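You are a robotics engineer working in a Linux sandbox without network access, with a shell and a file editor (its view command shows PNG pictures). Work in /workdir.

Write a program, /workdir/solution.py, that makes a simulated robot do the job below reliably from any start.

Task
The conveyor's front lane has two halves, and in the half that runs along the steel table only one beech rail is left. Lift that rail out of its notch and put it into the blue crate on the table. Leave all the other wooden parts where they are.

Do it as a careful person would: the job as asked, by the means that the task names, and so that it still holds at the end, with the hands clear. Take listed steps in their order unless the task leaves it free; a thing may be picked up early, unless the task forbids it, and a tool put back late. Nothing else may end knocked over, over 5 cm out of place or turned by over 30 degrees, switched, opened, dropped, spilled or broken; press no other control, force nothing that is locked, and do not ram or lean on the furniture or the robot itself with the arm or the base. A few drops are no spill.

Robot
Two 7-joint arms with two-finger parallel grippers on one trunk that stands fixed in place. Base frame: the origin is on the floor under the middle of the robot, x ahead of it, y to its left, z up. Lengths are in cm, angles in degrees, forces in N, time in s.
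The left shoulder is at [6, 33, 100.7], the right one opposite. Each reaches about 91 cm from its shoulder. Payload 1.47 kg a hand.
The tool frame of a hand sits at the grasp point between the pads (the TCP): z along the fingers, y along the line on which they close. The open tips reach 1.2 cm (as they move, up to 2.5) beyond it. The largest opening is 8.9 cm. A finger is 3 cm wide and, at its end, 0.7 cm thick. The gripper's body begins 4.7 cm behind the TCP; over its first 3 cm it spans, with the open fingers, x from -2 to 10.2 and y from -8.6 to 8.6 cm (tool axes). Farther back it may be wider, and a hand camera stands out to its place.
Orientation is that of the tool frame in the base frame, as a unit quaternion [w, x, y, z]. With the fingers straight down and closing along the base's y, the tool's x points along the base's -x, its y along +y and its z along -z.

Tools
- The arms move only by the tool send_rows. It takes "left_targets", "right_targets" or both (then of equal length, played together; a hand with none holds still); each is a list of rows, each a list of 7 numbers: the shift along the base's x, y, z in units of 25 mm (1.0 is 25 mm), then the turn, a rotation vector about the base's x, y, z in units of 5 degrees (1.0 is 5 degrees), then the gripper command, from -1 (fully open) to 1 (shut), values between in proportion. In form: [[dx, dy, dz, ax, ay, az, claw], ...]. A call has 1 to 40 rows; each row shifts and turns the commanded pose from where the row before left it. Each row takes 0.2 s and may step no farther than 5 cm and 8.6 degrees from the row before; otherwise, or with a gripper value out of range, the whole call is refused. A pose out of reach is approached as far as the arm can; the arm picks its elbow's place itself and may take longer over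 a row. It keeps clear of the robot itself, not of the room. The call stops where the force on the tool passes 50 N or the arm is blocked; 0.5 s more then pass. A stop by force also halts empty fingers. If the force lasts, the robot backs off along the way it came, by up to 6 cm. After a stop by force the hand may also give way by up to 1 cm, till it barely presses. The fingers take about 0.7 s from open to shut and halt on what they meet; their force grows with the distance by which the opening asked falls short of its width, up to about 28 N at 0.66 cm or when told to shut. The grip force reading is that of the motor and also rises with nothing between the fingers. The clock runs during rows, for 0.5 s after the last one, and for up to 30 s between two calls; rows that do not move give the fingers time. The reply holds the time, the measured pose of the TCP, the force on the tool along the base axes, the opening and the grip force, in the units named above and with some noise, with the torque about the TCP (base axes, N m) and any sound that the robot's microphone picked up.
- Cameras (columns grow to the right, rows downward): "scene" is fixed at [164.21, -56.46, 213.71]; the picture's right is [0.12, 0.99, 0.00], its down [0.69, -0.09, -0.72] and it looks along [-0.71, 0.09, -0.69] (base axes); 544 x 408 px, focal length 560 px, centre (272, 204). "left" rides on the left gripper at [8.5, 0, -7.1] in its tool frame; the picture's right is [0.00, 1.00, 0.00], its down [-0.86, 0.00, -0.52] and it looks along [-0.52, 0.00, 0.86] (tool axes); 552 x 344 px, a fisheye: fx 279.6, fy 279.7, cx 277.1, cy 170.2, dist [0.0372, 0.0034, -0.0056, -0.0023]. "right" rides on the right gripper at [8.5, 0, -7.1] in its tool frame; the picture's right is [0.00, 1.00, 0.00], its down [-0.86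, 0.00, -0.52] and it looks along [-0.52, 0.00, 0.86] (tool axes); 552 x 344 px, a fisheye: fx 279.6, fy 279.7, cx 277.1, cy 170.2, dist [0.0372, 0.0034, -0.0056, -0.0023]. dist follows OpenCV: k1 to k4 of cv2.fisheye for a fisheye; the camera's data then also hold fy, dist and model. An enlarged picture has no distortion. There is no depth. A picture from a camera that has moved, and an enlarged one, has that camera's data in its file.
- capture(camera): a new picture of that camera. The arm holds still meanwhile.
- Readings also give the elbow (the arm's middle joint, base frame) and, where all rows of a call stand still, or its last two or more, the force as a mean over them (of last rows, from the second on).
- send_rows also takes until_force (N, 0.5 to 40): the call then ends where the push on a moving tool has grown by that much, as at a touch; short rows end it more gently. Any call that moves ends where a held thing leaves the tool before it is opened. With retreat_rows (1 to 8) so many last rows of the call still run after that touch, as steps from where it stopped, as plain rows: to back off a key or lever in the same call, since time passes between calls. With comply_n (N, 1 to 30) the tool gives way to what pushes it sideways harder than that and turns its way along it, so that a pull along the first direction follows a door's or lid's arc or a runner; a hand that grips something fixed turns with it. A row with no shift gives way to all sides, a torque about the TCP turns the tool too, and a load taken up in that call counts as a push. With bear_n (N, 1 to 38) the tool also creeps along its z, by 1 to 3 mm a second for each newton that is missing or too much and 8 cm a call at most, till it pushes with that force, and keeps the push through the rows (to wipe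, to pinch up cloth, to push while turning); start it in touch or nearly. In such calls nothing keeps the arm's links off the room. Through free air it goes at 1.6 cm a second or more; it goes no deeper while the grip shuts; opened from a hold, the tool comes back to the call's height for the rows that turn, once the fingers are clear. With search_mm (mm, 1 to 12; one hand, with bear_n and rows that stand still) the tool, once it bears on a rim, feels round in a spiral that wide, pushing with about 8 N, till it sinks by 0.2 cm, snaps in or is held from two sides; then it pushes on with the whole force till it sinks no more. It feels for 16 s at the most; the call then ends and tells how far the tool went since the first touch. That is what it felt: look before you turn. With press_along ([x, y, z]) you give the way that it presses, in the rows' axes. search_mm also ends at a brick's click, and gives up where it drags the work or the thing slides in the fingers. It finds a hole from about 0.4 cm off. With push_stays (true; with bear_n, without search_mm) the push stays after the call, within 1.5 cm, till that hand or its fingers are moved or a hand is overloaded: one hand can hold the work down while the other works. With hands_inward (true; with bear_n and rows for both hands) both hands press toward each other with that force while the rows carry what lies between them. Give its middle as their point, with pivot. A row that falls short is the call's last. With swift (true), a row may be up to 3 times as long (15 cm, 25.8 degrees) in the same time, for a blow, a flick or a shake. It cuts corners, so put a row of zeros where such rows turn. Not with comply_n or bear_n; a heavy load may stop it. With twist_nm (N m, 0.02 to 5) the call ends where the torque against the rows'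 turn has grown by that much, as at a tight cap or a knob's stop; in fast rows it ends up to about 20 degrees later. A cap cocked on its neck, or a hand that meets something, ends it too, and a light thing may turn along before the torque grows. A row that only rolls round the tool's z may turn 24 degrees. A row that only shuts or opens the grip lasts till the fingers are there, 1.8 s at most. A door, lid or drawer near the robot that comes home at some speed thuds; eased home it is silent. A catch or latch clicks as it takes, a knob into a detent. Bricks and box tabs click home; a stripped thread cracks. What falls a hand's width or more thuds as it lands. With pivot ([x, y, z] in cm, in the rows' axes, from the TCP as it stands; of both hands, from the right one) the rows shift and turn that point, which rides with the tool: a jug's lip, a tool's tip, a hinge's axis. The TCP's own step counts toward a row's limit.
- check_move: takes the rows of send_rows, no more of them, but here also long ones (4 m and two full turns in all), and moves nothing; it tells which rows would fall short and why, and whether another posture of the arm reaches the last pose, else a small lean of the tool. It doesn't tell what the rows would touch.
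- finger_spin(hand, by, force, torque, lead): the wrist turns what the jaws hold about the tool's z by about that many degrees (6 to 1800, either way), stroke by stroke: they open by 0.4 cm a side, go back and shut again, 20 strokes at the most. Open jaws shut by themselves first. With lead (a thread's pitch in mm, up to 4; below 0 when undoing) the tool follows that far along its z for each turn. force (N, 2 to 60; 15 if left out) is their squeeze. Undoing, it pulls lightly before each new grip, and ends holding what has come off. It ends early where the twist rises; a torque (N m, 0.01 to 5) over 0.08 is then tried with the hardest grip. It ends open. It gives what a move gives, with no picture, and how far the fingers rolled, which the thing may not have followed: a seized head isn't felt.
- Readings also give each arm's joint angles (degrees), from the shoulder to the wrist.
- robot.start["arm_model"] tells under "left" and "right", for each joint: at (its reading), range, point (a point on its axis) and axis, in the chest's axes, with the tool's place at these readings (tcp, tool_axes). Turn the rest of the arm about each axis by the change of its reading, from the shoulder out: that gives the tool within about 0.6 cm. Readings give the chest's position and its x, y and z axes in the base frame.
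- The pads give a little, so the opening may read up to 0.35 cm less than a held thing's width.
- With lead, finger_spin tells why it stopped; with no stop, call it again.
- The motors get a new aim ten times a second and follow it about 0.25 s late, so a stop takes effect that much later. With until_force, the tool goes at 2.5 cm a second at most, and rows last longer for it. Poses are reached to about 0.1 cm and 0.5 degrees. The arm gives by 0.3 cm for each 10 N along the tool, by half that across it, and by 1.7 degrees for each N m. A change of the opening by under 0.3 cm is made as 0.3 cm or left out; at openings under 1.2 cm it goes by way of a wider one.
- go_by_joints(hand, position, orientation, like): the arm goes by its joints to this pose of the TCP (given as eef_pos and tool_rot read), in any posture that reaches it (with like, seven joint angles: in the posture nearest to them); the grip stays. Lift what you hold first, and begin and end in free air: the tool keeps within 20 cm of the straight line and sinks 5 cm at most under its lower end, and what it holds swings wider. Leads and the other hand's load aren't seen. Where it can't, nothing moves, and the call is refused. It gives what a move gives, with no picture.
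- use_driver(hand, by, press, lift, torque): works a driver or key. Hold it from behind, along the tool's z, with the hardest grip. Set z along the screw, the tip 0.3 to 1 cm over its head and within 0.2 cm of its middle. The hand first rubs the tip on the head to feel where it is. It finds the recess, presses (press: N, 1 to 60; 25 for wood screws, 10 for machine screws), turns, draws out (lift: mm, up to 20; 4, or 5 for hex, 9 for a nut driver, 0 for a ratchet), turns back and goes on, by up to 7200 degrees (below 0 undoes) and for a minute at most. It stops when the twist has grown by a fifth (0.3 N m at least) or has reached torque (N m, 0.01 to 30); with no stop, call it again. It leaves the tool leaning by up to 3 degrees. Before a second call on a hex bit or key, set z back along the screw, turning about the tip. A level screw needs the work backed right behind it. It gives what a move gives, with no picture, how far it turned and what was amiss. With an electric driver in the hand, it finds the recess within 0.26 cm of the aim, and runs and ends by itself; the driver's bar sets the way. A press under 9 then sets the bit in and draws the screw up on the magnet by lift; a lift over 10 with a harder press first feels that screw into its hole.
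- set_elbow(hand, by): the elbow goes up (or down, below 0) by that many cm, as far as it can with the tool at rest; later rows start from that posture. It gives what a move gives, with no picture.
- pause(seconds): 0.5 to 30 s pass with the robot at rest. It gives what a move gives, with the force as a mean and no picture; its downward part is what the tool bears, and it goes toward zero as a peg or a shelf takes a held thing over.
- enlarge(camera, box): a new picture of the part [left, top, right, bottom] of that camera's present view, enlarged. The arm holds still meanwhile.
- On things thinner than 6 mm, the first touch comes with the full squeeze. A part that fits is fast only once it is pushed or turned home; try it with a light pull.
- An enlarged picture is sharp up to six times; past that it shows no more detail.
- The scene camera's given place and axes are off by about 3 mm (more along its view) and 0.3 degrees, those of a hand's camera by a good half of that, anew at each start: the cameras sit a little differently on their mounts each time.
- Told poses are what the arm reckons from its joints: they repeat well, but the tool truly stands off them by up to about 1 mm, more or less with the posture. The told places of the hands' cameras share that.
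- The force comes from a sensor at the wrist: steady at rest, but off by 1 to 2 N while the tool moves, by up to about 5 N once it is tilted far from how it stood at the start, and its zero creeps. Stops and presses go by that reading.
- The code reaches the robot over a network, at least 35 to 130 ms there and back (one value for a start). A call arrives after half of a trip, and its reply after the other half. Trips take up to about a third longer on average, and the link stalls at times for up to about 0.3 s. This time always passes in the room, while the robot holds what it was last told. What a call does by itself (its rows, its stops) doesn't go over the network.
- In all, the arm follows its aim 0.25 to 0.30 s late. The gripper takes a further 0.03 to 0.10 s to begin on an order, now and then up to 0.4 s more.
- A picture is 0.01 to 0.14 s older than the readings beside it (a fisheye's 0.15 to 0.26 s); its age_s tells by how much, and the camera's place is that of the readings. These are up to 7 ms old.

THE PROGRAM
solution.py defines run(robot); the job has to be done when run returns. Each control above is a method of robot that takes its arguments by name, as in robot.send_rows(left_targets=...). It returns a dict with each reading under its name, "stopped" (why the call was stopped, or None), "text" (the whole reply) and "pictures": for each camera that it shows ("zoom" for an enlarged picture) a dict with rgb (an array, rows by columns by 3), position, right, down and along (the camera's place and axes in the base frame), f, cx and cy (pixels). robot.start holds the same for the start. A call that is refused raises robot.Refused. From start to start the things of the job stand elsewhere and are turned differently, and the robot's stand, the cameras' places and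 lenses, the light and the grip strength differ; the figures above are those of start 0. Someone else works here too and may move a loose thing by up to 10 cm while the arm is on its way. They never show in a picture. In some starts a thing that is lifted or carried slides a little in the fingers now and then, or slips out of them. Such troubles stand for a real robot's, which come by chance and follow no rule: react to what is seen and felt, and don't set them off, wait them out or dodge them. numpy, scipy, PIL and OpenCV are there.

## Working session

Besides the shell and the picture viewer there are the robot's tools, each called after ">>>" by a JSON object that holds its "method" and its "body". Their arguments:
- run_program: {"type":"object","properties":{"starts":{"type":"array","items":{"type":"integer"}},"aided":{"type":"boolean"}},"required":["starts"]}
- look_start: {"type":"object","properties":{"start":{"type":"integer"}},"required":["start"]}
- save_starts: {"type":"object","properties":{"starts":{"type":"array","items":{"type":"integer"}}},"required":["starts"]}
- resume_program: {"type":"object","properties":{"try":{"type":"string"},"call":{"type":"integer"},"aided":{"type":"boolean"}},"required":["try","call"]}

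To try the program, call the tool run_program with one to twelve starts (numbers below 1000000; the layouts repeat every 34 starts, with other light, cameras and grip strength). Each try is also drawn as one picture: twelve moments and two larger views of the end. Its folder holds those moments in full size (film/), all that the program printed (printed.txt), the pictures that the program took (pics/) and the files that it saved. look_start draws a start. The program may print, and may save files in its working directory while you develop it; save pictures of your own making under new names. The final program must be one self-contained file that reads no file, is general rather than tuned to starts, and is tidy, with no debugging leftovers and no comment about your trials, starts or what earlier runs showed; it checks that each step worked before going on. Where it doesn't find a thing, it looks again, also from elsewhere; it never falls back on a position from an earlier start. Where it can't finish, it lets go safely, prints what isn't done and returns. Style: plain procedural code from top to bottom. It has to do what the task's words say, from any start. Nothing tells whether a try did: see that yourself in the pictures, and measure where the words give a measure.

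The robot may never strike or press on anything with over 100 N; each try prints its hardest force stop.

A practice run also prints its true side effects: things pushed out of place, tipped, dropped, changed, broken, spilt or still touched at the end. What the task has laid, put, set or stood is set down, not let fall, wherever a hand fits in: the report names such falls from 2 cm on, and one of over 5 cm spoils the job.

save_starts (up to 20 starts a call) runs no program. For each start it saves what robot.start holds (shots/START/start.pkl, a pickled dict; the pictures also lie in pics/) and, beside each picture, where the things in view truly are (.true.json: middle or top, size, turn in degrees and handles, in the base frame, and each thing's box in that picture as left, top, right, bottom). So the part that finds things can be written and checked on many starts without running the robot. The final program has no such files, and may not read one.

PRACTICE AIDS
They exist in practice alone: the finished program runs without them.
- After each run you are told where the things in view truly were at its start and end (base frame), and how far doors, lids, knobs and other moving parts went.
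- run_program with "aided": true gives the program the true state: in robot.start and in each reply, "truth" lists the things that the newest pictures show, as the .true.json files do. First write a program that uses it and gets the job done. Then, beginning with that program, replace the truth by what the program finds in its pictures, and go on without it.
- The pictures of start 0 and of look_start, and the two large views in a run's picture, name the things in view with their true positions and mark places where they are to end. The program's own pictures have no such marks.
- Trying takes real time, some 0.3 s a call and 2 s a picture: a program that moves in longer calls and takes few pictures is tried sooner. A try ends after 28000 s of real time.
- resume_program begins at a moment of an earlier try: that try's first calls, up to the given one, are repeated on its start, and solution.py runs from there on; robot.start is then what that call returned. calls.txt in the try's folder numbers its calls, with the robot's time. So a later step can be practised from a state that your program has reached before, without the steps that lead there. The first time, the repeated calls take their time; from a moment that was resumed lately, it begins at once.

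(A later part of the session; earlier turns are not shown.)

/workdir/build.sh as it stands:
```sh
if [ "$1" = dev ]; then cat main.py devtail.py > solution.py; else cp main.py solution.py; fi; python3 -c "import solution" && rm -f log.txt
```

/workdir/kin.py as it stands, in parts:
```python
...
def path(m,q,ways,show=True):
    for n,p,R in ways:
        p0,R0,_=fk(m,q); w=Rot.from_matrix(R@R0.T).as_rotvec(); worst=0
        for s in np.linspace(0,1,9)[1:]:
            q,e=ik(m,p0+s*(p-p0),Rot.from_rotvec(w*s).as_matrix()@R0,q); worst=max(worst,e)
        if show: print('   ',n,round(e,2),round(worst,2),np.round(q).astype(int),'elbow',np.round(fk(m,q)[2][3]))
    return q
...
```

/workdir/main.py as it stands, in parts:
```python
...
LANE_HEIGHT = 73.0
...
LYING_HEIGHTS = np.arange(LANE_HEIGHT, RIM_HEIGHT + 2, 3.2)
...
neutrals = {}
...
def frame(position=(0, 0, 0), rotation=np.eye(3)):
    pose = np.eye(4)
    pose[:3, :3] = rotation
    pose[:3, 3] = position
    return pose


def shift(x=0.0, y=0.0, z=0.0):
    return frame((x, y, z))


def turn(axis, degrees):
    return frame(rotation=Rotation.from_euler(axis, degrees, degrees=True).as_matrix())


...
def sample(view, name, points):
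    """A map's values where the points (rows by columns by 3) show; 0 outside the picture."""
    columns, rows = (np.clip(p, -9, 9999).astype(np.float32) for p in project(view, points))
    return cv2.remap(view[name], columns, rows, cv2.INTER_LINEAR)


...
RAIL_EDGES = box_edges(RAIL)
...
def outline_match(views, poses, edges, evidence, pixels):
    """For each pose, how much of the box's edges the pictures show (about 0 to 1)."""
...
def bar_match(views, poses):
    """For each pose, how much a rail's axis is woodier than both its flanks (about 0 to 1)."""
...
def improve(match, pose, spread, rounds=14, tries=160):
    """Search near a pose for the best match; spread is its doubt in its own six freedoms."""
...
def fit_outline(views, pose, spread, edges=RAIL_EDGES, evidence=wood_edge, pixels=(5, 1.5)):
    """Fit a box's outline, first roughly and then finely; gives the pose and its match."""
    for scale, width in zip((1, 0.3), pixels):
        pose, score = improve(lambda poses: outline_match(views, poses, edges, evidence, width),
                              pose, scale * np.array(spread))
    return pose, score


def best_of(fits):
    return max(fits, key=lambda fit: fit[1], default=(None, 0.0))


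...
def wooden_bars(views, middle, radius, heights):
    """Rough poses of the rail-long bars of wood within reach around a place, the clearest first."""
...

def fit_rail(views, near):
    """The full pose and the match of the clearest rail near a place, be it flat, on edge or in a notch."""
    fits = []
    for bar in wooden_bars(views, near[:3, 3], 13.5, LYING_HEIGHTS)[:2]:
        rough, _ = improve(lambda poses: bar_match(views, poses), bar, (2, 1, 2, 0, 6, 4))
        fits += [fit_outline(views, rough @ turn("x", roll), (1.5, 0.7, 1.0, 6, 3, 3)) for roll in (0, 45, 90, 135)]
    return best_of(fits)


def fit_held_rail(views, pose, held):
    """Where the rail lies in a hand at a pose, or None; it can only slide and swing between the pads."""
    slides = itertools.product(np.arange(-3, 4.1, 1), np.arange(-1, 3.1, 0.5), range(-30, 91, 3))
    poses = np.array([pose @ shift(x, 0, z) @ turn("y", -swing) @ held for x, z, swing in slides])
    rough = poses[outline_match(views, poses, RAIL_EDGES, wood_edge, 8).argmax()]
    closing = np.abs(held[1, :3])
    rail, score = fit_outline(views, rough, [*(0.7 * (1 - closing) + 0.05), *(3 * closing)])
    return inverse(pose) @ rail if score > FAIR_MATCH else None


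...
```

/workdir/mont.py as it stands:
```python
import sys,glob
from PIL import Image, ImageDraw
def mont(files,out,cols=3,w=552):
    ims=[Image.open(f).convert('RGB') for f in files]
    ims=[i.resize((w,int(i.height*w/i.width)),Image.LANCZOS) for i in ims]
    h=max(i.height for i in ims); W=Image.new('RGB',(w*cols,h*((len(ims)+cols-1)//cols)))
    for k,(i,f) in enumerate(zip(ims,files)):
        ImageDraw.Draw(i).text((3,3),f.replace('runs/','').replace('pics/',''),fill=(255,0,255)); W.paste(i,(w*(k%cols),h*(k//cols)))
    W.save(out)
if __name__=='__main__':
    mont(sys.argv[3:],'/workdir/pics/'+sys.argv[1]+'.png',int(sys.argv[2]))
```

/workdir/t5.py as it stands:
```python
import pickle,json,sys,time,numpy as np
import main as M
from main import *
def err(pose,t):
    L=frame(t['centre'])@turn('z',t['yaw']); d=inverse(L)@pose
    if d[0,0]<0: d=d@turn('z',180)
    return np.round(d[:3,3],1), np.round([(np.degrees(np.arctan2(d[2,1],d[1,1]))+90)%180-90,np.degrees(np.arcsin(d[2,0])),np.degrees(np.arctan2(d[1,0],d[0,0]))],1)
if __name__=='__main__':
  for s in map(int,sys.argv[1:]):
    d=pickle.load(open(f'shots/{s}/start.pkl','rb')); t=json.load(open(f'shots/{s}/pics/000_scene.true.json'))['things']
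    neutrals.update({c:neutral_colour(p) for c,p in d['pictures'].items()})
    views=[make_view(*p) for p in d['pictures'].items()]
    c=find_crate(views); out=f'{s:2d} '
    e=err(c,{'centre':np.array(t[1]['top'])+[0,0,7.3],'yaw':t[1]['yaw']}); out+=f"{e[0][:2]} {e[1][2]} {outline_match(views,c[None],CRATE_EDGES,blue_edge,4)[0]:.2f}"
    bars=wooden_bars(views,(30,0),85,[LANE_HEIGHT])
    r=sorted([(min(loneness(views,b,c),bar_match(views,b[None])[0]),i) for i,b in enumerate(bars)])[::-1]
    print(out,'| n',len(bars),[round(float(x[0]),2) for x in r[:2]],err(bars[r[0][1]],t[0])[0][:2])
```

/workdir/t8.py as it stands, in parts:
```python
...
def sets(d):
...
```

```bash
cd /workdir && sh build.sh && python3 sm.py 020 | cut -c1-900
```

```text
start35 e 115 K0.5 s0.84 | R -0.19,0.11,-0.02 r46/45 p0.5 s1.06 | lone 0.81 [left 6.5] | pre s0.71 0.05,0.05 | !! fault drop1 { [59.6 31.5 73.7]  'yaw': 53.0 'tilt': 32 | K0.7 s0.79 | R -47.09,-62.46,17.44 r56/32 p-1.8 s0.74 | R -8.65,0.12,-0.34 r34/32 p3.3 s0.76 | lone  [left 6.5 left 1.5] | pre s0.15 -0.28,0.25 | K0.7 s0.85 | R -47.34,-61.52,18.24 r54/32 p6.2 s0.71 | R -7.74,0.05,0.01 r21/32 p2.4 s0.67 | lone  [left 1.5] | pre s0.5 0.07,0.02 | H e7.1 2.4,1.7 sw23 s0.61 | H e8.5 0.8,1.8 sw18 s0.59 | K0.3 s0.71 | 'right' False [60.6 -38.4 80.9] [5.7 1.8] 'the force on the tool changed by as mu' 1.81 22.9 [45 35 -60 106 37 59 -72] | K0.4 s0.75 | 'right' False [60.5 -38.4 80.9] [6.0 0.7] 'the force on the tool changed by as mu' 1.81 23.1 [45 35 -60 106 36 60 -70] | K0.3 s0.75 | 'right' False [60.6 -38.4 80.9] [6.1 0.6] 'the force on the tool changed by as mu' 1.81 22.9 [44 35 -59 105 35 60
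start36 e 115 K0.3 s0.79 | R -0.11,0.11,-0.05 r45/45 p0.3 s1.13 | lone 0.87 [left 6.5] | pre s0.68 -0.04,0.11 | !! fault drop2 { [63.6 36.3 74.4]  'yaw': 48.0 'tilt': 46 | K0.4 s0.82 | R -44.99,-68.47,14.62 r-50/46 p-4.7 s0.52 | R -0.01,0.14,0.04 r45/46 p-8.3 s1.18 | lone  [left 6.5] | pre s0.62 0.05,0.12 | H e0.3 6.8,1.0 sw0 s0.74 | K0.2 s0.64 | K0.1 s0.79 | R 0.3,0.04,0.21 r3/0 p0.2 s1.04
start39 e 118 K0.4 s0.88 | R 0.31,0.09,-0.02 r46/45 p0.3 s1.01 | lone 0.82 [left 6.5] | pre s0.68 0.04,0.03 | H e0.3 6.6,0.7 sw0 s0.72 | K0.3 s0.73 | K0.4 s0.87 | R 0.23,0.16,0.19 r3/0 p0.1 s1.03
start42 e 109 K0.3 s0.84 | R -0.06,-0.24,0.01 r47/45 p0.7 s0.97 | lone 0.84 [left 6.5] | pre s0.69 -0.35,0.12 | H e0.3 6.7,0.9 sw2 s0.73 | K0.6 s0.72 | K0.5 s0.72 | K0.3 s0.81 | R 0.13,0.15,0.0 r11/0 p-0.2 s1.12
start43 e 119 K0.4 s0.79 | R 0.16,0.1,0.03 r45/45 p0.2 s1.08 | lone 0.88 [left 6.5] | pre s0.03 -6.96,0.09 | K0.4 s0.73 | fit_rail None | R 0.12,0.08,-0.05 r46/45 p0.5 s1.06 | lone  [left 6.5] | pre s0.73 0.01,0.03 | H e0.5 6.9,0.7 sw0 s0.75 | K1.1 s0.63 | K0.5 s0.76 | R 0.3,0.16,0.15 r-1/0 p0.6 s1.14
start44 e 115 K0.6 s0.87 | R -0.03,-0.01,-0.04 r47/45 p0.8 s1.08 | lone 0.83 [left 6.5] | pre s0.69 -0.11,0.06 | K0.5 s0.85 | R -49.44,-62.39,19.23 r-30/45 p5.8 s0.35 | R -0.03,-0.01,-0.07 r47/45 p0.5 s1.06 | lone  [left 6.5] | pre s0.68 -0.07,-0.01 | H e0.2 6.8,0.8 sw0 s0.70 | K0.3 s0.67 | K0.4 s0.80 | R 0.23,0.08,0.17 r3/0 p-0.4 s1.01
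start45 e 110 K0.2 s0.82 | R 0.02,0.05,-0.06 r45/45 p0.6 s1.06 | lone 0.81 [left 6.5] | pre s0.7 -0.05,0.04 | H e0.2 6.6,0.7 sw0 s0.67 | 'right' False [89.3 -39.7 98.0] [18.7 5.0] '' 4.2 27.6 [9 63 -22 19 20 94 -40] | 'right' False [89.3 -39.7 79.2] [25.6 4.9] '' 4.2 27.7 [10 61 -20 25 19 91 -41] | !! heard: thud | !! fault table { [76.9 -26.7 76.1]  'yaw': 42.0 'tilt': 0 | 'right' False [89.3 -39.7 98.0] [18.2 4.8] '' 0.0 21.6 [9 62 -20 23 19 92 -41] | K0.1 s0.79 | R -0.16,0.05,-0.11 r9/0 p0.3 s1.06
start46 e 116 K0.5 s0.82 | R -0.13,0.09,0.02 r46/45 p0.8 s1.04 | lone 0.86 [left 6.5] | pre s0.72 0.01,0.09 | H e0.3 6.4,3.0 sw15 s0.75 | H e0.2 6.7,3.3 sw19 s0.78 | !! fault wall { [66.9 -19.0 76.1]  'yaw': -10.0 'tilt': 0 | K0.3 s0.82 | R -0.04,0.02,0.09 r9/0 p-0.1 s1.14
start47 e 118 K0.3 s0.85 | R -0.2,-0.16,-0.14 r46/45 p0.6 s1.02 | lone 0.84 [left 6.5] | pre s0.71 -0.31,0.01 | H e0.3 7.1,1.6 sw7 s0.73 | !! fault rim { [54.3 -48.0 91.9]  'yaw': 5.0 'tilt': 0 | K0.3 s0.69 | 'right' False [57.9 -34.3 80.6] [18.3 31.9] 'the force on the tool changed by as muc' 4.2 23.9 [28 11 -45 111 9 62 -34] | K0.2 s0.67 | K0.3 s0.80 | R 0.04,-0.01,0.04 r-4/0 p1.0 s0.86
start49 e 110 K0.3 s0.80 | R 0.1,0.31,0.05 r47/45 p0.9 s1.02 | lone 0.87 [left 6.5] | pre s0.66 0.18,0.17 | H e0.2 6.6,1.0 sw1 s0.72 | !! fault rim { [65.9 -36.7 91.9]  'yaw': -16.0 'tilt': 0 | K0.3 s0.57 | 'right' False [75.0 -25.0 80.6] [18.4 31.6] 'the force on the tool changed by as muc' 4.21 22.0 [37 44 -60 77 38 79 -14] | K0.4 s0.66 | K0.3 s0.80 | R 0.03,0.19,0.26 r2/0 p0.3 s0.96
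```

```bash
cd /workdir && ls runs/020_start35/pics | grep png | tr '\n' ' '; cat t6.py; cat camlib.py | head -40; grep -n "score\|fit_\|plan_\|is_ours" runs/020_start35/log.txt | cut -c1-150 | sed -n 14,75p
```

```text
000_left.png 000_right.png 000_scene.png 006_scene.png 007_left.png 008_right.png 011_left.png 013_left.png 015_left.png 025_left.png 038_scene.png 039_left.png 040_right.png 043_right.png 045_right.png 047_right.png 051_left.png 053_left.png 056_left.png 065_left.png 072_scene.png 073_left.png 074_right.png 077_right.png 079_right.png 081_right.png 085_left.png 087_left.png 090_left.png 097_left.png 107_right.png 108_left.png 112_right.png 113_left.png 123_scene.png 124_left.png 125_right.png 129_scene.png 130_left.png 131_right.png 135_scene.png 136_left.png 137_right.png 140_scene.png 141_left.png 142_right.png 149_scene.png 150_left.png 151_right.png 153_right.png 155_right.png 157_right.png 161_right.png 163_right.png 165_right.png 172_right.png 184_scene.png 185_left.png 186_right.png 188_right.png 190_right.png 192_right.png import sys,glob,json,numpy as np,re
from camlib import load
import main as M
from main import *
def caps(d):
    C=json.load(open(d+'/captures.json')); F=[f[:-4] for f in sorted(glob.glob(d+'/pics/*.png')) if '/000_' not in f and re.search(r'_(left|right|scene)\.png$',f)]
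    assert len(C)==len(F),(d,len(C),len(F))
    for c,f in zip(C,F): c['file']=f
    return C
if __name__=='__main__':
  for d in sorted(glob.glob(f'runs/{sys.argv[1]}_start*')):
    out=[]
    for c in caps(d):
        if c['camera']=='scene': continue
        p=load(c['file']); r=c['rail']; ctr=np.array(r['centre'])
        if np.linalg.norm(p['position']-ctr)>45 or np.linalg.norm(p['position']-ctr)<12: continue
        v=make_view(p); pts=ctr[None,None]
        if sample(v,'seen',pts)[0,0]<1: continue
        t=sample(v,'tones',pts)[0,0]; rgb=p['rgb'].astype(float); light=rgb.mean(2)+1; tint=(rgb[...,0]-rgb[...,2])/light
        x,y=project(v,ctr); col=p['rgb'][int(y)-1:int(y)+2,int(x)-1:int(x)+2].mean((0,1))
        out.append(f"{c['file'][-8:].split('/')[-1][:5]} w{t[0]:.0f} l{t[1]:.0f} raw{col[0]-col[2]:.0f} m{sample(v,'wood',pts)[0,0]:.1f}")
    print(d[5:],' | '.join(out[:7]))
import numpy as np, cv2, json
from PIL import Image
def load(path):
    c=json.load(open(path+'.json')); c={k:(np.array(v) if isinstance(v,list) else v) for k,v in c.items()}
    c['rgb']=np.array(Image.open(path+'.png').convert('RGB')); return c
def project(c,P):
    d=np.asarray(P,float)-c['position']; x,y,z=d@c['right'],d@c['down'],d@c['along']
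    if c.get('model')=='fisheye':
        r=np.hypot(x,y)+1e-9; t=np.arctan2(r,z); k=c['dist']; t2=t*t
        s=t*(1+t2*(k[0]+t2*(k[1]+t2*(k[2]+t2*k[3]))))/r
    else: s=1/np.maximum(z,1e-3)
    return np.stack([c['cx']+c['f']*x*s,c['cy']+c.get('fy',c['f'])*y*s],-1)
def ray(c,px):
    x=(px[0]-c['cx'])/c['f']; y=(px[1]-c['cy'])/c.get('fy',c['f'])
    if c.get('model')=='fisheye':
        td=np.hypot(x,y); t=td; k=c['dist']
        for _ in range(20): t=td/(1+k[0]*t**2+k[1]*t**4+k[2]*t**6+k[3]*t**8)
        x,y,z=x/td*np.sin(t),y/td*np.sin(t),np.cos(t)
    else: z=1
    d=x*c['right']+y*c['down']+z*c['along']; return d/np.linalg.norm(d)
def tri(obs):
    A=np.zeros((3,3));b=np.zeros(3)
    for p,d in obs:
        M=np.eye(3)-np.outer(d,d);A+=M;b+=M@p
    X=np.linalg.solve(A,b); return X,[round(float(np.linalg.norm(np.cross(X-p,d))),2) for p,d in obs]
47:      score 0.57 
48:      score 0.74 
49:      score 0.60 
50:      score 0.63 
51:fit_rail (([-47.09, -62.46, 17.44], [55.5, -1.8, -12.5]), 32) cpu 2.4 t 62.3
52:is_ours (True, [59.7, 31.2, 73.0]) cpu 0.0 t 62.3
53:is_ours (False, [32.7, 64.2, 73.0]) cpu 0.0 t 62.3
54:is_ours (False, [32.7, 43.2, 89.0]) cpu 0.0 t 62.3
55:is_ours (False, [20.7, 64.2, 82.6]) cpu 0.0 t 62.3
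56:is_ours (False, [34.2, 49.2, 82.6]) cpu 0.0 t 62.3
57:is_ours (False, [61.2, 56.6, 92.2]) cpu 0.0 t 62.3
58:is_ours (False, [88.2, 44.6, 89.0]) cpu 0.0 t 62.3
59:is_ours (False, [17.7, 61.2, 85.8]) cpu 0.0 t 62.3
60:is_ours (False, [53.7, 8.6, 89.0]) cpu 0.0 t 62.3
61:is_ours (False, [82.2, 35.6, 92.2]) cpu 0.0 t 62.3
62:is_ours (False, [38.7, 50.6, 79.4]) cpu 0.0 t 62.3
63:is_ours (False, [89.7, 49.2, 85.8]) cpu 0.0 t 62.3
64:is_ours (False, [67.2, 64.2, 89.0]) cpu 0.0 t 62.3
65:is_ours (False, [85.2, 41.6, 89.0]) cpu 0.0 t 62.3
66:is_ours (False, [43.2, 28.2, 92.2]) cpu 0.0 t 62.3
67:is_ours (True, [70.2, 14.6, 82.6]) cpu 0.0 t 62.3
68:is_ours (False, [74.7, 64.2, 85.8]) cpu 0.0 t 62.3
73:      score 0.76 
74:      score 0.76 
75:      score 0.60 
76:      score 0.50 
77:      score 0.48 
78:      score 0.50 
79:      score 0.71 
80:      score 0.34 
81:fit_rail (([-8.65, 0.12, -0.34], [34.4, 3.3, -0.1]), 32) cpu 4.4 t 75.3
82:is_ours (True, [54.3, 24.7, 73.4]) cpu 0.0 t 75.3
87:plan_picks [('left', 6.5), ('left', 1.5)] cpu 0.0 t 75.3
91:      score 0.15 (([-8.69, -0.28, 0.25], [34.4, 3.3, -0.1]), 32)
96:      score 0.85 
101:      score 0.56 
102:      score 0.71 
103:      score 0.61 
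104:      score 0.38 
105:fit_rail (([-47.34, -61.52, 18.24], [54.4, 6.2, -5.1]), 32) cpu 2.1 t 103.9
106:is_ours (True, [58.0, 30.6, 73.0]) cpu 0.0 t 103.9
107:is_ours (False, [35.5, 47.1, 73.0]) cpu 0.0 t 103.9
108:is_ours (False, [22.0, 45.6, 92.2]) cpu 0.0 t 103.9
109:is_ours (False, [35.5, 57.6, 76.2]) cpu 0.0 t 103.9
110:is_ours (True, [8.5, 60.6, 92.2]) cpu 0.0 t 103.9
111:is_ours (True, [52.0, 5.1, 92.2]) cpu 0.0 t 103.9
112:is_ours (False, [56.5, 60.6, 92.2]) cpu 0.0 t 103.9
113:is_ours (False, [53.5, 17.1, 79.4]) cpu 0.0 t 103.9
114:is_ours (True, [68.5, 15.6, 79.4]) cpu 0.0 t 103.9
115:is_ours (False, [37.0, 30.6, 92.2]) cpu 0.0 t 103.9
116:is_ours (True, [44.5, 44.1, 92.2]) cpu 0.0 t 103.9
117:is_ours (False, [70.0, 59.1, 89.0]) cpu 0.0 t 103.9
118:is_ours (False, [62.5, 60.6, 92.2]) cpu 0.0 t 103.9
123:      score 0.67 
124:      score 0.66 
125:      score 0.56 
126:      score 0.51 
127:      score 0.38 
128:      score 0.49 
129:      score 0.39 
130:      score 0.39 
131:fit_rail (([-7.74, 0.05, 0.01], [21.3, 2.4, -0.5]), 32) cpu 4.2 t 116.6
```

```bash
cd /workdir && P=runs/020_start35/pics; python3 mont.py a 2 $P/051_left.png $P/053_left.png $P/056_left.png $P/065_left.png $P/097_left.png $P/107_right.png
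```

```text
(no output)
```

View /workdir/pics/a.png

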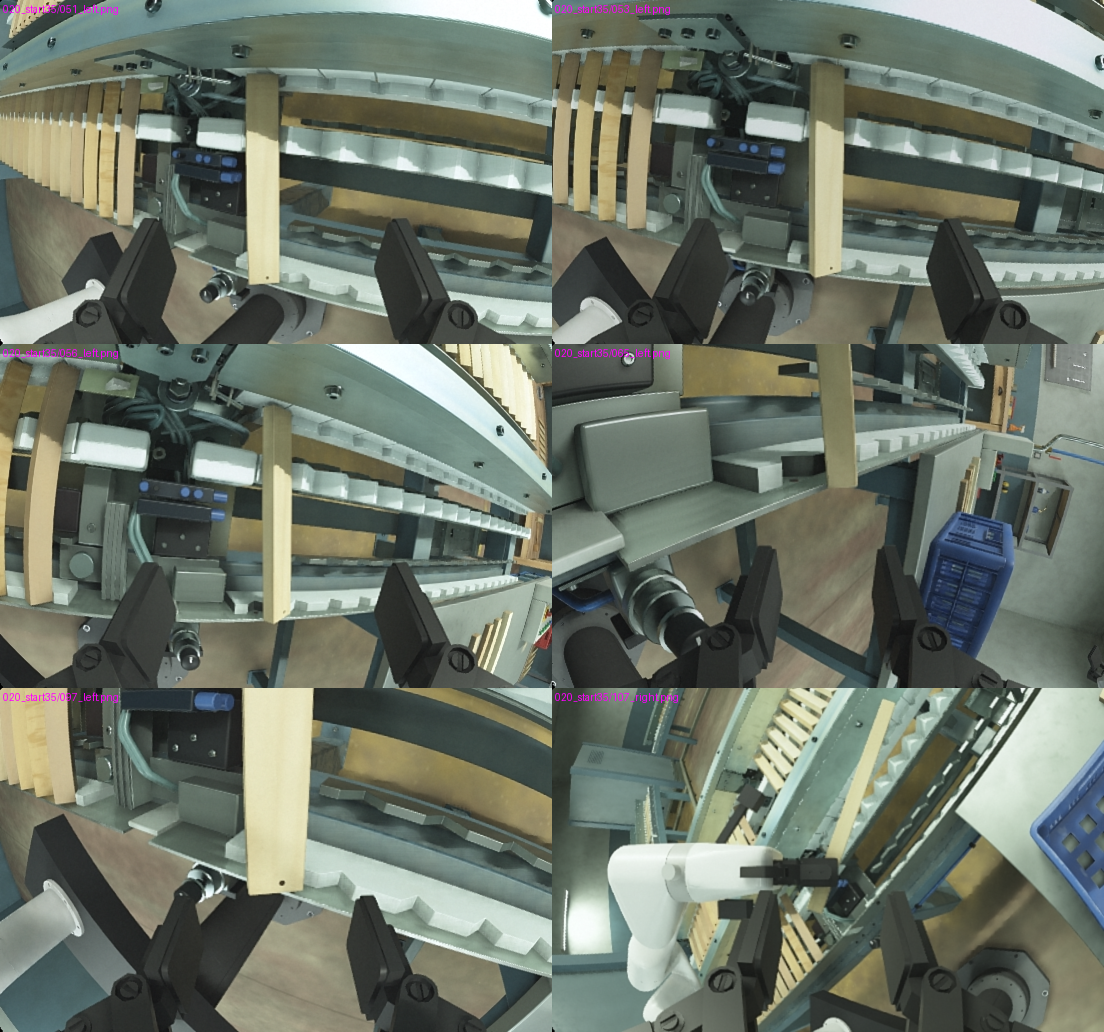

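```bash
cd /workdir && cat t8.py; nproc; ls runs | wc -l; ls runs/*/captures.json | wc -l
```

```text
import sys,glob,json,numpy as np,time
from camlib import load
import main as M
from main import *
from t6 import caps
from t5 import err
def sets(d):
    for c in ('scene','left','right'): neutrals[c]=neutral_colour(load(d+f'/pics/000_{c}'))
    C=caps(d); i=0
    while i+2<len(C):
        T=C[i:i+3]
        if len({c['camera'] for c in T})==1 and T[0]['camera']!='scene':
            P=[load(c['file']) for c in T]; D=[np.linalg.norm(P[a]['position']-P[a+1]['position']) for a in (0,1)]
            if all(13<x<19 for x in D):
                r=T[2]['rail']
                if np.linalg.norm(P[1]['position'][:2]-np.array(r['centre'][:2]))<12: yield [make_view(c['camera'],p) for c,p in zip(T,P)],r
                i+=2
        i+=1
def om(W):
  def outline_match(views, poses, edges, evidence, pixels):
    axes = poses[:, :3, :3].transpose(0, 2, 1)
    points, first, second = (part @ axes for part in edges)
    points = points + poses[:, None, :3, 3]
    along = np.cross(first, second)
    found = np.zeros(len(poses)); shown = np.zeros(len(poses))
    for view in views:
        rays = points - view["position"]
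        f1, f2 = (rays * first).sum(-1), (rays * second).sum(-1)
        outward = np.cross(along, rays) * np.sign(f1)[..., None]
        outward = unit(outward) * np.linalg.norm(rays, axis=-1, keepdims=True) * pixels / view["f"]
        seen=sample(view, "seen", points + outward)
        weight = (f1 * f2 < 0) * seen
        found += (weight * evidence(view, points - outward, points + outward)).sum(axis=1)
        if W:
            a,b=sample(view,'tones',points-outward),sample(view,'tones',points+outward)
            crease=(f1<0)&(f2<0)
            found+=W*(crease*seen*ramp(np.minimum(a[...,0],b[...,0]),0,10)*np.tanh(np.abs(a[...,1]-b[...,1])/25)).sum(1)
        shown += weight.sum(axis=1)
    return found / (shown + 6)
  return outline_match
if __name__=='__main__':
  for d in sorted(glob.glob(f'runs/{sys.argv[1]}_start*'))[int(sys.argv[2])::2]:
    for views,r in sets(d):
        out=f"{d[9:]} z{r['centre'][2]} t{r['tilt']}"
        for W in (0,0.5,1):
            M.outline_match=om(W); p,s=fit_rail(views,frame(r['centre'])); e=err(p,r); out+=f" | {e[0]} r{e[1][0]:.0f} p{e[1][1]} s{s:.2f}"
        print(out,flush=True)
2
136
58
```

```bash
cd /workdir && cat > t10.py <<'E'
import sys,glob,numpy as np,time,os
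import main as M
from main import *
from t8 import sets
from t5 import err
def new_fit(views, near):
    fits = []
    for bar in wooden_bars(views, near[:3, 3], 13.5, LYING_HEIGHTS)[:2]:
        rough, _ = improve(lambda poses: bar_match(views, poses), bar, (2, 1, 2, 0, 6, 4))
        slides = np.array([rough @ shift(x) @ turn("x", roll) for x in range(-12, 13) for roll in (0, 45, 90, 135)])
        rough = rough @ shift(range(-12,13)[outline_match(views, slides, RAIL_EDGES, wood_edge, 5).argmax()//4])
        fits += [fit_outline(views, rough @ turn("x", roll), (1.5, 0.7, 1.0, 6, 3, 3)) for roll in (0, 45, 90, 135)]
    return best_of(fits)
def post(views,p,s):
    slides = np.array([p @ shift(x) for x in np.arange(-12, 12.5, 0.5)])
    q=slides[outline_match(views, slides, RAIL_EDGES, wood_edge, 3).argmax()]
    return best_of([(p,s)]+[fit_outline(views, q @ turn("x", roll), (1.5, 0.7, 1.0, 6, 3, 3)) for roll in (0,)])
D=[d for p in sys.argv[2:] for d in sorted(glob.glob(f'runs/{p}*')) if os.path.exists(d+'/captures.json')]
for d in D[int(sys.argv[1])::2]:
    for views,r in sets(d):
        near=frame(r['centre'])@shift(*np.random.uniform(-3,3,2))
        out=f"{d[5:]} z{r['centre'][2]} t{r['tilt']}"; bad=False
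        p,s=fit_rail(views,near)
        for p,s in ((p,s),post(views,p,s),new_fit(views,near)):
            e=err(p,r); out+=f" | {e[0]} r{e[1][0]:.0f} s{s:.2f}"
            bad|=np.abs(e[0]).max()>0.7 or abs(abs(e[1][0])-r['tilt'])>10
        print(('BAD ' if bad else 'ok  ')+out,flush=True)
E
export OMP_NUM_THREADS=1 OPENBLAS_NUM_THREADS=1; (python3 t10.py 0 020 013 019 > o0.txt 2>&1 &  python3 t10.py 1 020 013 019 > o1.txt 2>&1; wait); cat o0.txt o1.txt | grep -c ok; cat o0.txt o1.txt | grep -v "^ok"
```

```text
52
BAD 020_start35 z72.8 t45 | [-0.2  0.1 -0. ] r46 s1.07 | [-0.1  0.1  0. ] r46 s1.07 | [-8.5  0.  -0.4] r45 s0.77
BAD 020_start35 z73.7 t32 | [-8.7  0.1 -0.3] r35 s0.76 | [-0.2  0.1 -0.1] r33 s1.11 | [-8.6  0.1 -0.3] r34 s0.76
BAD 020_start35 z85.3 t90 | [  9.3 -16.3   6.9] r56 s0.69 | [  9.2 -16.3   6.9] r56 s0.69 | [  9.7 -17.2   5.9] r55 s0.73
BAD 020_start39 z72.8 t45 | [ 0.3  0.1 -0. ] r45 s1.01 | [ 0.3  0.1 -0. ] r45 s1.01 | [ -2.4 -11.5  -2.8] r-65 s0.76
BAD 020_start39 z76.1 t0 | [ 0.2  0.2 -0.3] r14 s1.00 | [ 0.2  0.2 -0.3] r14 s1.00 | [0.3 0.1 0.1] r30 s0.96
BAD 020_start43 z72.8 t45 | [ 0.1  0.1 -0. ] r46 s1.07 | [ 0.1  0.1 -0. ] r46 s1.07 | [-8.   0.1 -0.4] r46 s0.78
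BAD 020_start45 z76.1 t0 | [-0.1  0.1 -0.3] r15 s1.00 | [-0.1  0.1 -0.3] r15 s1.00 | [-0.1  0.1 -0.3] r15 s1.00
BAD 013_start0 z72.8 t45 | [-0.2  0.3 -0. ] r44 s1.07 | [-0.2  0.3 -0. ] r44 s1.07 | [ -3.  -10.4  -5.3] r-43 s0.94
BAD 013_start10 z76.1 t0 | [0.1 0.5 0.1] r7 s0.90 | [0.1 0.5 0.1] r7 s0.90 | [ 0.1  0.5 -0.4] r-11 s0.85
BAD 013_start18 z76.1 t0 | [-0.3  0.4  0.1] r8 s1.14 | [-0.3  0.4  0.1] r8 s1.14 | [-0.2  0.4  0.3] r-14 s1.14
BAD 013_start5 z72.8 t45 | [ 0.  -0.1 -0.1] r45 s1.03 | [ 0.1 -0.1 -0.1] r46 s1.03 | [ -2.6 -12.1  -3.4] r-68 s0.78
BAD 013_start5 z76.1 t0 | [ 0.1  0.1 -0.5] r17 s0.97 | [ 0.1  0.1 -0.4] r15 s0.98 | [0.1 0.1 0.1] r2 s1.01
BAD 013_start8 z76.1 t0 | [0.2 0.1 0.2] r27 s1.02 | [0.2 0.  0.2] r26 s1.02 | [ 0.1 -0.   0.3] r3 s1.11
BAD 019_start102 z72.8 t45 | [ 0.1  0.2 -0.1] r44 s1.05 | [ 0.2  0.2 -0.1] r44 s1.05 | [-8.3  0.2 -0.4] r46 s0.76
BAD 019_start136 z76.1 t180 | [ 0.3  0.3 -0.3] r18 s0.97 | [ 0.3  0.3 -0.3] r18 s0.97 | [ 0.2  0.2 -0.1] r33 s0.95
BAD 019_start224 z72.8 t45 | [-0.   0.2 -0. ] r46 s1.04 | [-0.   0.2 -0. ] r46 s1.04 | [-8.8  0.2 -0.4] r48 s0.61
BAD 019_start258 z72.8 t45 | [-0.2  0.3  0.1] r46 s1.05 | [-0.2  0.3  0.1] r45 s1.05 | [ -3.3 -11.1  -3.3] r-78 s0.78
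BAD 020_start42 z72.8 t45 | [-0.  -0.2  0. ] r47 s0.97 | [-0.  -0.2  0. ] r47 s0.98 | [-8.3 -0.3 -0.3] r46 s0.76
BAD 020_start46 z72.8 t45 | [-0.1  0.1  0. ] r46 s1.04 | [-0.1  0.1 -0. ] r46 s1.04 | [-8.9  0.1 -0.4] r45 s0.73
BAD 020_start49 z72.8 t45 | [0.1 0.3 0. ] r46 s1.02 | [0.1 0.3 0. ] r46 s1.02 | [-8.1  0.3 -0.5] r46 s0.81
BAD 019_start122 z72.8 t45 | [-0.1  0.   0. ] r47 s1.03 | [-0.1  0.   0. ] r46 s1.03 | [-8.5  0.  -0.3] r46 s0.69
BAD 019_start122 z76.1 t0 | [-0.1 -0.1 -0.2] r-14 s0.87 | [-0.1 -0.1 -0.2] r-12 s0.87 | [ 0.1 -0.1  0.1] r2 s0.92
BAD 019_start272 z72.8 t45 | [-0.1  0.1 -0.1] r48 s1.03 | [-0.1  0.1 -0.1] r48 s1.03 | [ -2.8 -11.3  -3.5] r-77 s0.75
```

```bash
cd /workdir && python3 - <<'E'
s=open('main.py').read()
old=s[s.index('def fit_rail('):s.index('def fit_held_rail(')]
new='''def fit_bar(views, bar):
    """The full pose and the match of a rail along a bar, be it flat, on edge or in a notch.

    A shadow across the rail can pass for its end, so the fit is also tried farther along.
    """
    spread = (1.5, 0.7, 1.0, 6, 3, 3)
    rough, _ = improve(lambda poses: bar_match(views, poses), bar, (2, 1, 2, 0, 6, 4))
    rail, match = best_of(fit_outline(views, rough @ turn("x", roll), spread) for roll in (0, 45, 90, 135))
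    slides = np.array([rail @ shift(x) for x in np.arange(-12, 12.5, 0.5)])
    slid = slides[outline_match(views, slides, RAIL_EDGES, wood_edge, 3).argmax()]
    return best_of([(rail, match), fit_outline(views, slid, spread)])


def fit_rail(views, near):
    """The pose and the match of the clearest rail near a place."""
    return best_of(fit_bar(views, bar) for bar in wooden_bars(views, near[:3, 3], 13.5, LYING_HEIGHTS)[:2])


'''
open('main.py','w').write(s.replace(old,new))
E
cat > t11.py <<'E'
import sys,glob,numpy as np,time,os
import main as M
from main import *
from t8 import sets
from t5 import err
D=[d for p in sys.argv[2:] for d in sorted(glob.glob(f'runs/{p}*')) if os.path.exists(d+'/captures.json')]
for d in D[int(sys.argv[1])::2]:
    for views,r in sets(d):
        near=frame(r['centre'])@shift(*np.random.uniform(-3,3,2))
        out=f"{d[5:]} z{r['centre'][2]} t{r['tilt']}"; good=0; false=0; gb=fb=0
        for bar in wooden_bars(views, near[:3, 3], 13.5, LYING_HEIGHTS)[:2]:
            p,s=fit_bar(views,bar); e=err(p,r); b=bar_match(views,p[None])[0]
            out+=f" | {e[0]} {np.round(e[1])} s{s:.2f} b{b:.2f}"
            if np.abs(e[0]).max()<0.9: good=max(good,s)
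            else: false=max(false,s)
        print(f"{good-false:.2f} "+out,flush=True)
E
export OMP_NUM_THREADS=1 OPENBLAS_NUM_THREADS=1; (python3 t11.py 0 01 020 > o0.txt 2>&1 &  python3 t11.py 1 01 020 > o1.txt 2>&1; wait); cat o0.txt o1.txt | wc -l; sort -g o0.txt o1.txt | head -24
```

```text
76
-0.60 020_start35 z85.3 t90 | [ 3.6 -6.1 -4.9] [ 65.   1. -24.] s0.53 b0.24 | [ 1.6  2.2 -2.8] [84. 22. 10.] s0.60 b0.02
-0.01 019_start136 z72.8 t45 | [0.  0.5 0.1] [45.  0. -0.] s0.97 b0.71 | [ -3.8 -21.4 -13. ] [85. 14. 88.] s0.98 b0.39
0.05 020_start42 z72.8 t45 | [-0.  -0.2  0. ] [47.  0. -0.] s0.98 b0.74 | [ -3.6 -21.4 -11.3] [-80.  20.  86.] s0.93 b0.38
0.06 020_start44 z72.8 t45 | [-0.  -0.  -0.1] [47.  0. -0.] s1.06 b0.70 | [ -3.9 -23.   -5.3] [-87.  10.  89.] s1.00 b0.32
0.08 013_start8 z72.8 t45 | [ 0.1  0.1 -0. ] [46.  0. -0.] s1.04 b0.74 | [ -4.1 -22.4  -7.4] [-86.   9.  89.] s0.95 b0.42
0.08 019_start190 z72.8 t45 | [0.  0.3 0. ] [46.  0. -0.] s0.98 b0.69 | [ -3.9 -22.3  -8.7] [-79.  10.  90.] s0.89 b0.57
0.13 020_start35 z73.7 t32 | [-0.1  0.1 -0. ] [34. -2.  0.] s1.11 b0.74 | [ 8.7 33.7 20.1] [ 78. -12.  82.] s0.99 b-0.01
0.15 013_start2 z74.3 t46 | [-0.   0.   0.1] [44. -8.  0.] s1.13 b0.84 | [ -2.9 -22.  -10.6] [83. 10. 85.] s0.98 b0.32
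0.17 019_start258 z72.8 t45 | [-0.2  0.3  0.1] [45. -0.  0.] s1.05 b0.74 | [ -3.4 -16.2  -6.6] [-84.   3.  90.] s0.88 b0.23
0.18 019_start204 z72.8 t45 | [-0.1  0.5  0. ] [46.  0. -0.] s1.01 b0.69 | [ -3.3 -22.7  -7.3] [-89.   3.  89.] s0.82 b0.26
0.19 013_start0 z72.8 t45 | [-0.2  0.3 -0. ] [45.  1. -0.] s1.07 b0.76 | [ -1.9 -15.1  -4.8] [-64.  26.  87.] s0.88 b0.32
0.22 013_start2 z72.8 t45 | [ 0.2  0.  -0. ] [45. -0. -0.] s1.12 b0.72 | [ -3.5 -16.2  -3.7] [-88.   4.  90.] s0.90 b0.22
0.24 020_start39 z72.8 t45 | [ 0.3  0.1 -0. ] [46.  0.  0.] s1.01 b0.72 | [ -3.3 -22.  -10.2] [-71.  26.  87.] s0.77 b0.39
0.26 013_start5 z72.8 t45 | [ 0.1 -0.1 -0.1] [46.  0. -0.] s1.03 b0.73 | [ -2.7 -11.5  -3.5] [-77.  15.  89.] s0.77 b0.24
0.26 020_start35 z72.8 t45 | [-0.2  0.1  0. ] [46.  0.  0.] s1.07 b0.71 | [ -3.9 -21.7 -10.4] [-72.  24.  87.] s0.80 b0.32
0.31 013_start1 z76.1 t0 | [0.1 0.2 0.3] [ 3.  0. -0.] s1.05 b0.99 | [ 18.2 -17.4  14.8] [54. -3.  1.] s0.74 b0.16
0.32 013_start18 z72.8 t45 | [ 0.2 -0.1  0.2] [44. -1. -0.] s1.06 b0.81 | [ 3.6 27.3 21. ] [ 75. -15.  89.] s0.74 b0.00
0.32 020_start45 z72.8 t45 | [ 0.   0.1 -0. ] [45.  0. -0.] s1.07 b0.72 | [ 3.4 25.5 21. ] [80. -9. 89.] s0.74 b-0.05
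0.33 020_start46 z72.8 t45 | [-0.1  0.1 -0. ] [46.  0. -0.] s1.04 b0.75 | [ -2.9 -16.2  -3.9] [-86.  -4. -90.] s0.71 b0.16
0.40 013_start10 z76.1 t0 | [0.1 0.5 0.2] [ 3.  0. -0.] s0.90 b1.00 | [ 14.2 -17.3  16.9] [-10.   3.   5.] s0.50 b-0.16
0.40 019_start190 z74.3 t5 | [0.1 0.3 0.2] [-4.  6.  0.] s1.01 b0.82 | [ -1.1 -24.1  -9.1] [ 64.  -9. -86.] s0.61 b0.47
0.40 020_start35 z73.7 t32 | [-0.2  0.1 -0.1] [33. -1.  0.] s1.11 b0.73 | [ 8.2 24.7 21.6] [ 78. -13.  82.] s0.71 b-0.02
0.42 020_start49 z72.8 t45 | [0.1 0.3 0. ] [45.  0. -0.] s1.02 b0.75 | [ 2.2 26.3 17. ] [-89. -15.  89.] s0.61 b-0.05
0.43 013_start9 z72.8 t45 | [ 0.1  0.2 -0.1] [46.  0. -0.] s1.09 b0.74 | [-2.7 25.4 19.1] [-90.  17. -82.] s0.66 b-0.07
```

```bash
cd /workdir && python3 - <<'E'
s=open('main.py').read()
old=s[s.index('def fit_bar('):s.index('def fit_held_rail(')]
new='''def fit_bar(views, bar):
    """The full pose of a rail along a bar, be it flat, on edge or in a notch, and its match in outline and colour.

    A shadow across the rail can pass for its end, so the fit is also tried farther along.
    """
    spread = (1.5, 0.7, 1.0, 6, 3, 3)
    rough, _ = improve(lambda poses: bar_match(views, poses), bar, (2, 1, 2, 0, 6, 4))
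    rail, match = best_of(fit_outline(views, rough @ turn("x", roll), spread) for roll in (0, 45, 90, 135))
    slides = np.array([rail @ shift(x) for x in np.arange(-12, 12.5, 0.5)])
    slid = slides[outline_match(views, slides, RAIL_EDGES, wood_edge, 3).argmax()]
    rail, match = best_of([(rail, match), fit_outline(views, slid, spread)])
    return rail, (match + bar_match(views, rail[None])[0]) / 2


def fit_rail(views, near):
    """The pose and the match of the clearest rail near a place; the floor that shows through the lane is none."""
    fits = [fit_bar(views, bar) for bar in wooden_bars(views, near[:3, 3], 13.5, LYING_HEIGHTS)[:2]]
    return best_of((rail, match) for rail, match in fits if rail[2, 3] > LANE_HEIGHT - 3)


'''
open('main.py','w').write(s.replace(old,new))
t=open('t11.py').read()
t=t.replace("            if np.abs(e[0]).max()<0.9","            if p[2,3]<70: continue\n            if np.abs(e[0]).max()<0.9").replace('f"{good-false:.2f} "','f"{good-false:.2f} {good:.2f} {false:.2f} "')
open('t11.py','w').write(t)
E
export OMP_NUM_THREADS=1 OPENBLAS_NUM_THREADS=1; (python3 t11.py 0 01 020 > o0.txt 2>&1 &  python3 t11.py 1 01 020 > o1.txt 2>&1; wait); cat o0.txt o1.txt | wc -l; sort -g o0.txt o1.txt | head -7; echo; sort -g -k2 o0.txt o1.txt | head -5; grep -n "fit_\|plan_\|False\|!!" runs/020_start35/log.txt | grep -v is_ours | cut -c1-170 | tail -14
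```

```text
76
-0.46 0.00 0.46 020_start35 z85.3 t90 | [  9.3 -16.3   6.9] [56.  7.  7.] s0.46 b0.23 | [ 2.2  0.1 -5.6] [-84.   4.   0.] s0.39 b0.25
0.38 0.93 0.55 013_start9 z72.8 t45 | [ 0.   0.2 -0.1] [44.  0. -0.] s0.93 b0.75 | [ 1.8 44.  15.7] [ 60. -17.  88.] s0.55 b0.00
0.39 0.96 0.57 020_start45 z76.1 t0 | [-0.1  0.1 -0.3] [15.  0. -0.] s0.96 b0.91 | [ -2.3 -18.   -0.8] [56.  6.  9.] s0.57 b0.58
0.48 0.91 0.43 013_start10 z72.8 t45 | [-0.   0.2 -0.1] [46.  1. -0.] s0.91 b0.80 | [ 2.3 13.9 24.5] [-82.  -6.  89.] s0.43 b0.30
0.49 0.90 0.40 013_start13 z72.8 t45 | [ 0.7  0.1 -0.1] [45.  0. -0.] s0.90 b0.75 | [ 4.4 10.  26.3] [ 78. -12.  89.] s0.40 b0.18
0.53 0.53 0.00 013_start9 z76.1 t0 | [-0.2  0.1 -0.2] [-10.   0.  -0.] s0.53 b0.12
0.53 1.01 0.48 020_start36 z74.4 t46 | [-0.   0.1  0. ] [46. -8.  0.] s1.01 b0.85 | [ 5.5 36.  20.3] [  5. -12.  84.] s0.48 b-0.01

-0.46 0.00 0.46 020_start35 z85.3 t90 | [  9.3 -16.3   6.9] [56.  7.  7.] s0.46 b0.23 | [ 2.2  0.1 -5.6] [-84.   4.   0.] s0.39 b0.25
0.53 0.53 0.00 013_start9 z76.1 t0 | [-0.2  0.1 -0.2] [-10.   0.  -0.] s0.53 b0.12
0.62 0.83 0.21 020_start35 z77.3 t90 | [ 0.   0.1 -0. ] [-85.  -0.  -0.] s0.83 b0.60 | [-3.8  5.3 13.9] [66. -0.  0.] s0.21 b0.16
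0.84 0.84 0.00 019_start136 z72.8 t45 | [0.  0.5 0.1] [45.  0. -0.] s0.84 b0.71 | [ -3.1 -15.2  -6.8] [-55.  16.  88.] s0.61 b0.31
0.84 0.84 0.00 019_start190 z72.8 t45 | [0.  0.3 0. ] [46.  0. -0.] s0.84 b0.69 | [ -4.1 -22.5  -7.4] [-85.  11.  89.] s0.70 b0.53
105:fit_rail (([-47.34, -61.52, 18.24], [54.4, 6.2, -5.1]), 32) cpu 2.1 t 103.9
131:fit_rail (([-7.74, 0.05, 0.01], [21.3, 2.4, -0.5]), 32) cpu 4.2 t 116.6
135:plan_picks [('left', 1.5)] cpu 0.0 t 116.6
148:fit_held_rail ((([-6.79, 0.4, 1.88], [-45.9, -15.9, -2.6]), 48), 'held', [2.4, -0.1, 1.7], 'swing 23') cpu 0.7 t 146.0
152:fit_held_rail ((([-8.51, -0.1, -0.54], [-45.2, 3.7, 1.7]), 45), 'held', [0.8, -0.1, 1.8], 'swing 18') cpu 0.8 t 150.5
162:move ('right', False, [60.6, -38.4, 80.9], [5.7, 1.8], 'stopped in row 28 (right hand): the force on the tool changed by as mu', 1.81, 22.9, [45, 35, -60, 106, 37, 59
166:move ('right', False, [60.5, -38.4, 80.9], [6.0, 0.7], 'stopped in row 27 (right hand): the force on the tool changed by as mu', 1.81, 23.1, [45, 35, -60, 106, 36, 60
170:move ('right', False, [60.6, -38.4, 80.9], [6.1, 0.6], 'stopped in row 27 (right hand): the force on the tool changed by as mu', 1.81, 22.9, [44, 35, -59, 105, 35, 60
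174:move ('right', False, [60.6, -38.4, 80.9], [6.0, 0.8], 'stopped in row 27 (right hand): the force on the tool changed by as mu', 1.81, 23.4, [44, 35, -59, 105, 35, 60
192:fit_rail (([6.82, -7.21, -4.35], [70.5, -9.9, -30.1]), 90) cpu 5.2 t 223.3
220:fit_rail (([0.02, 0.03, 0.1], [-90.0, 36.9, -0.8]), 90) cpu 4.6 t 237.5
224:plan_picks [('right', 6.5)] cpu 0.0 t 237.5
235:move ('right', False, [51.0, -46.5, 98.0], [0.1, 0.4], 'stopped in row 8 (right hand): the held thing left the tool; the comma', 0.0, 18.4, [120, 1, -137, 115, 1, 65,
252:fit_rail (([0.03, 0.08, -0.04], [-84.7, -0.2, -0.0]), 90) cpu 4.2 t 278.1
```

```bash
cd /workdir && cat > t12.py <<'E'
import sys,glob,numpy as np,os,cv2
from main import *
from t8 import sets
from PIL import Image
ims=[]
for views,r in sets(sys.argv[1]):
    if r['centre'][2]<75: continue
    for v in views:
        c=np.array(r['centre'])[None,None]
        print(sample(v,'tones',c)[0,0],np.percentile(v['tones'][...,1],60),neutrals['right'])
        ims.append(np.hstack([v['rgb'],np.dstack([v['wood']*255]*3).astype(np.uint8)]))
Image.fromarray(np.vstack(ims[:2])).save('pics/a.png')
E
python3 t12.py runs/013_start9
```

```text
[-2.1132502e-01  2.5577419e+02] 174.97685 [0.9777874  1.0561621  0.96605057]
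[  6.7601604 252.40169  ] 168.64711 [0.9777874  1.0561621  0.96605057]
[ 16.727785 249.08902 ] 188.28711 [0.9777874  1.0561621  0.96605057]
```

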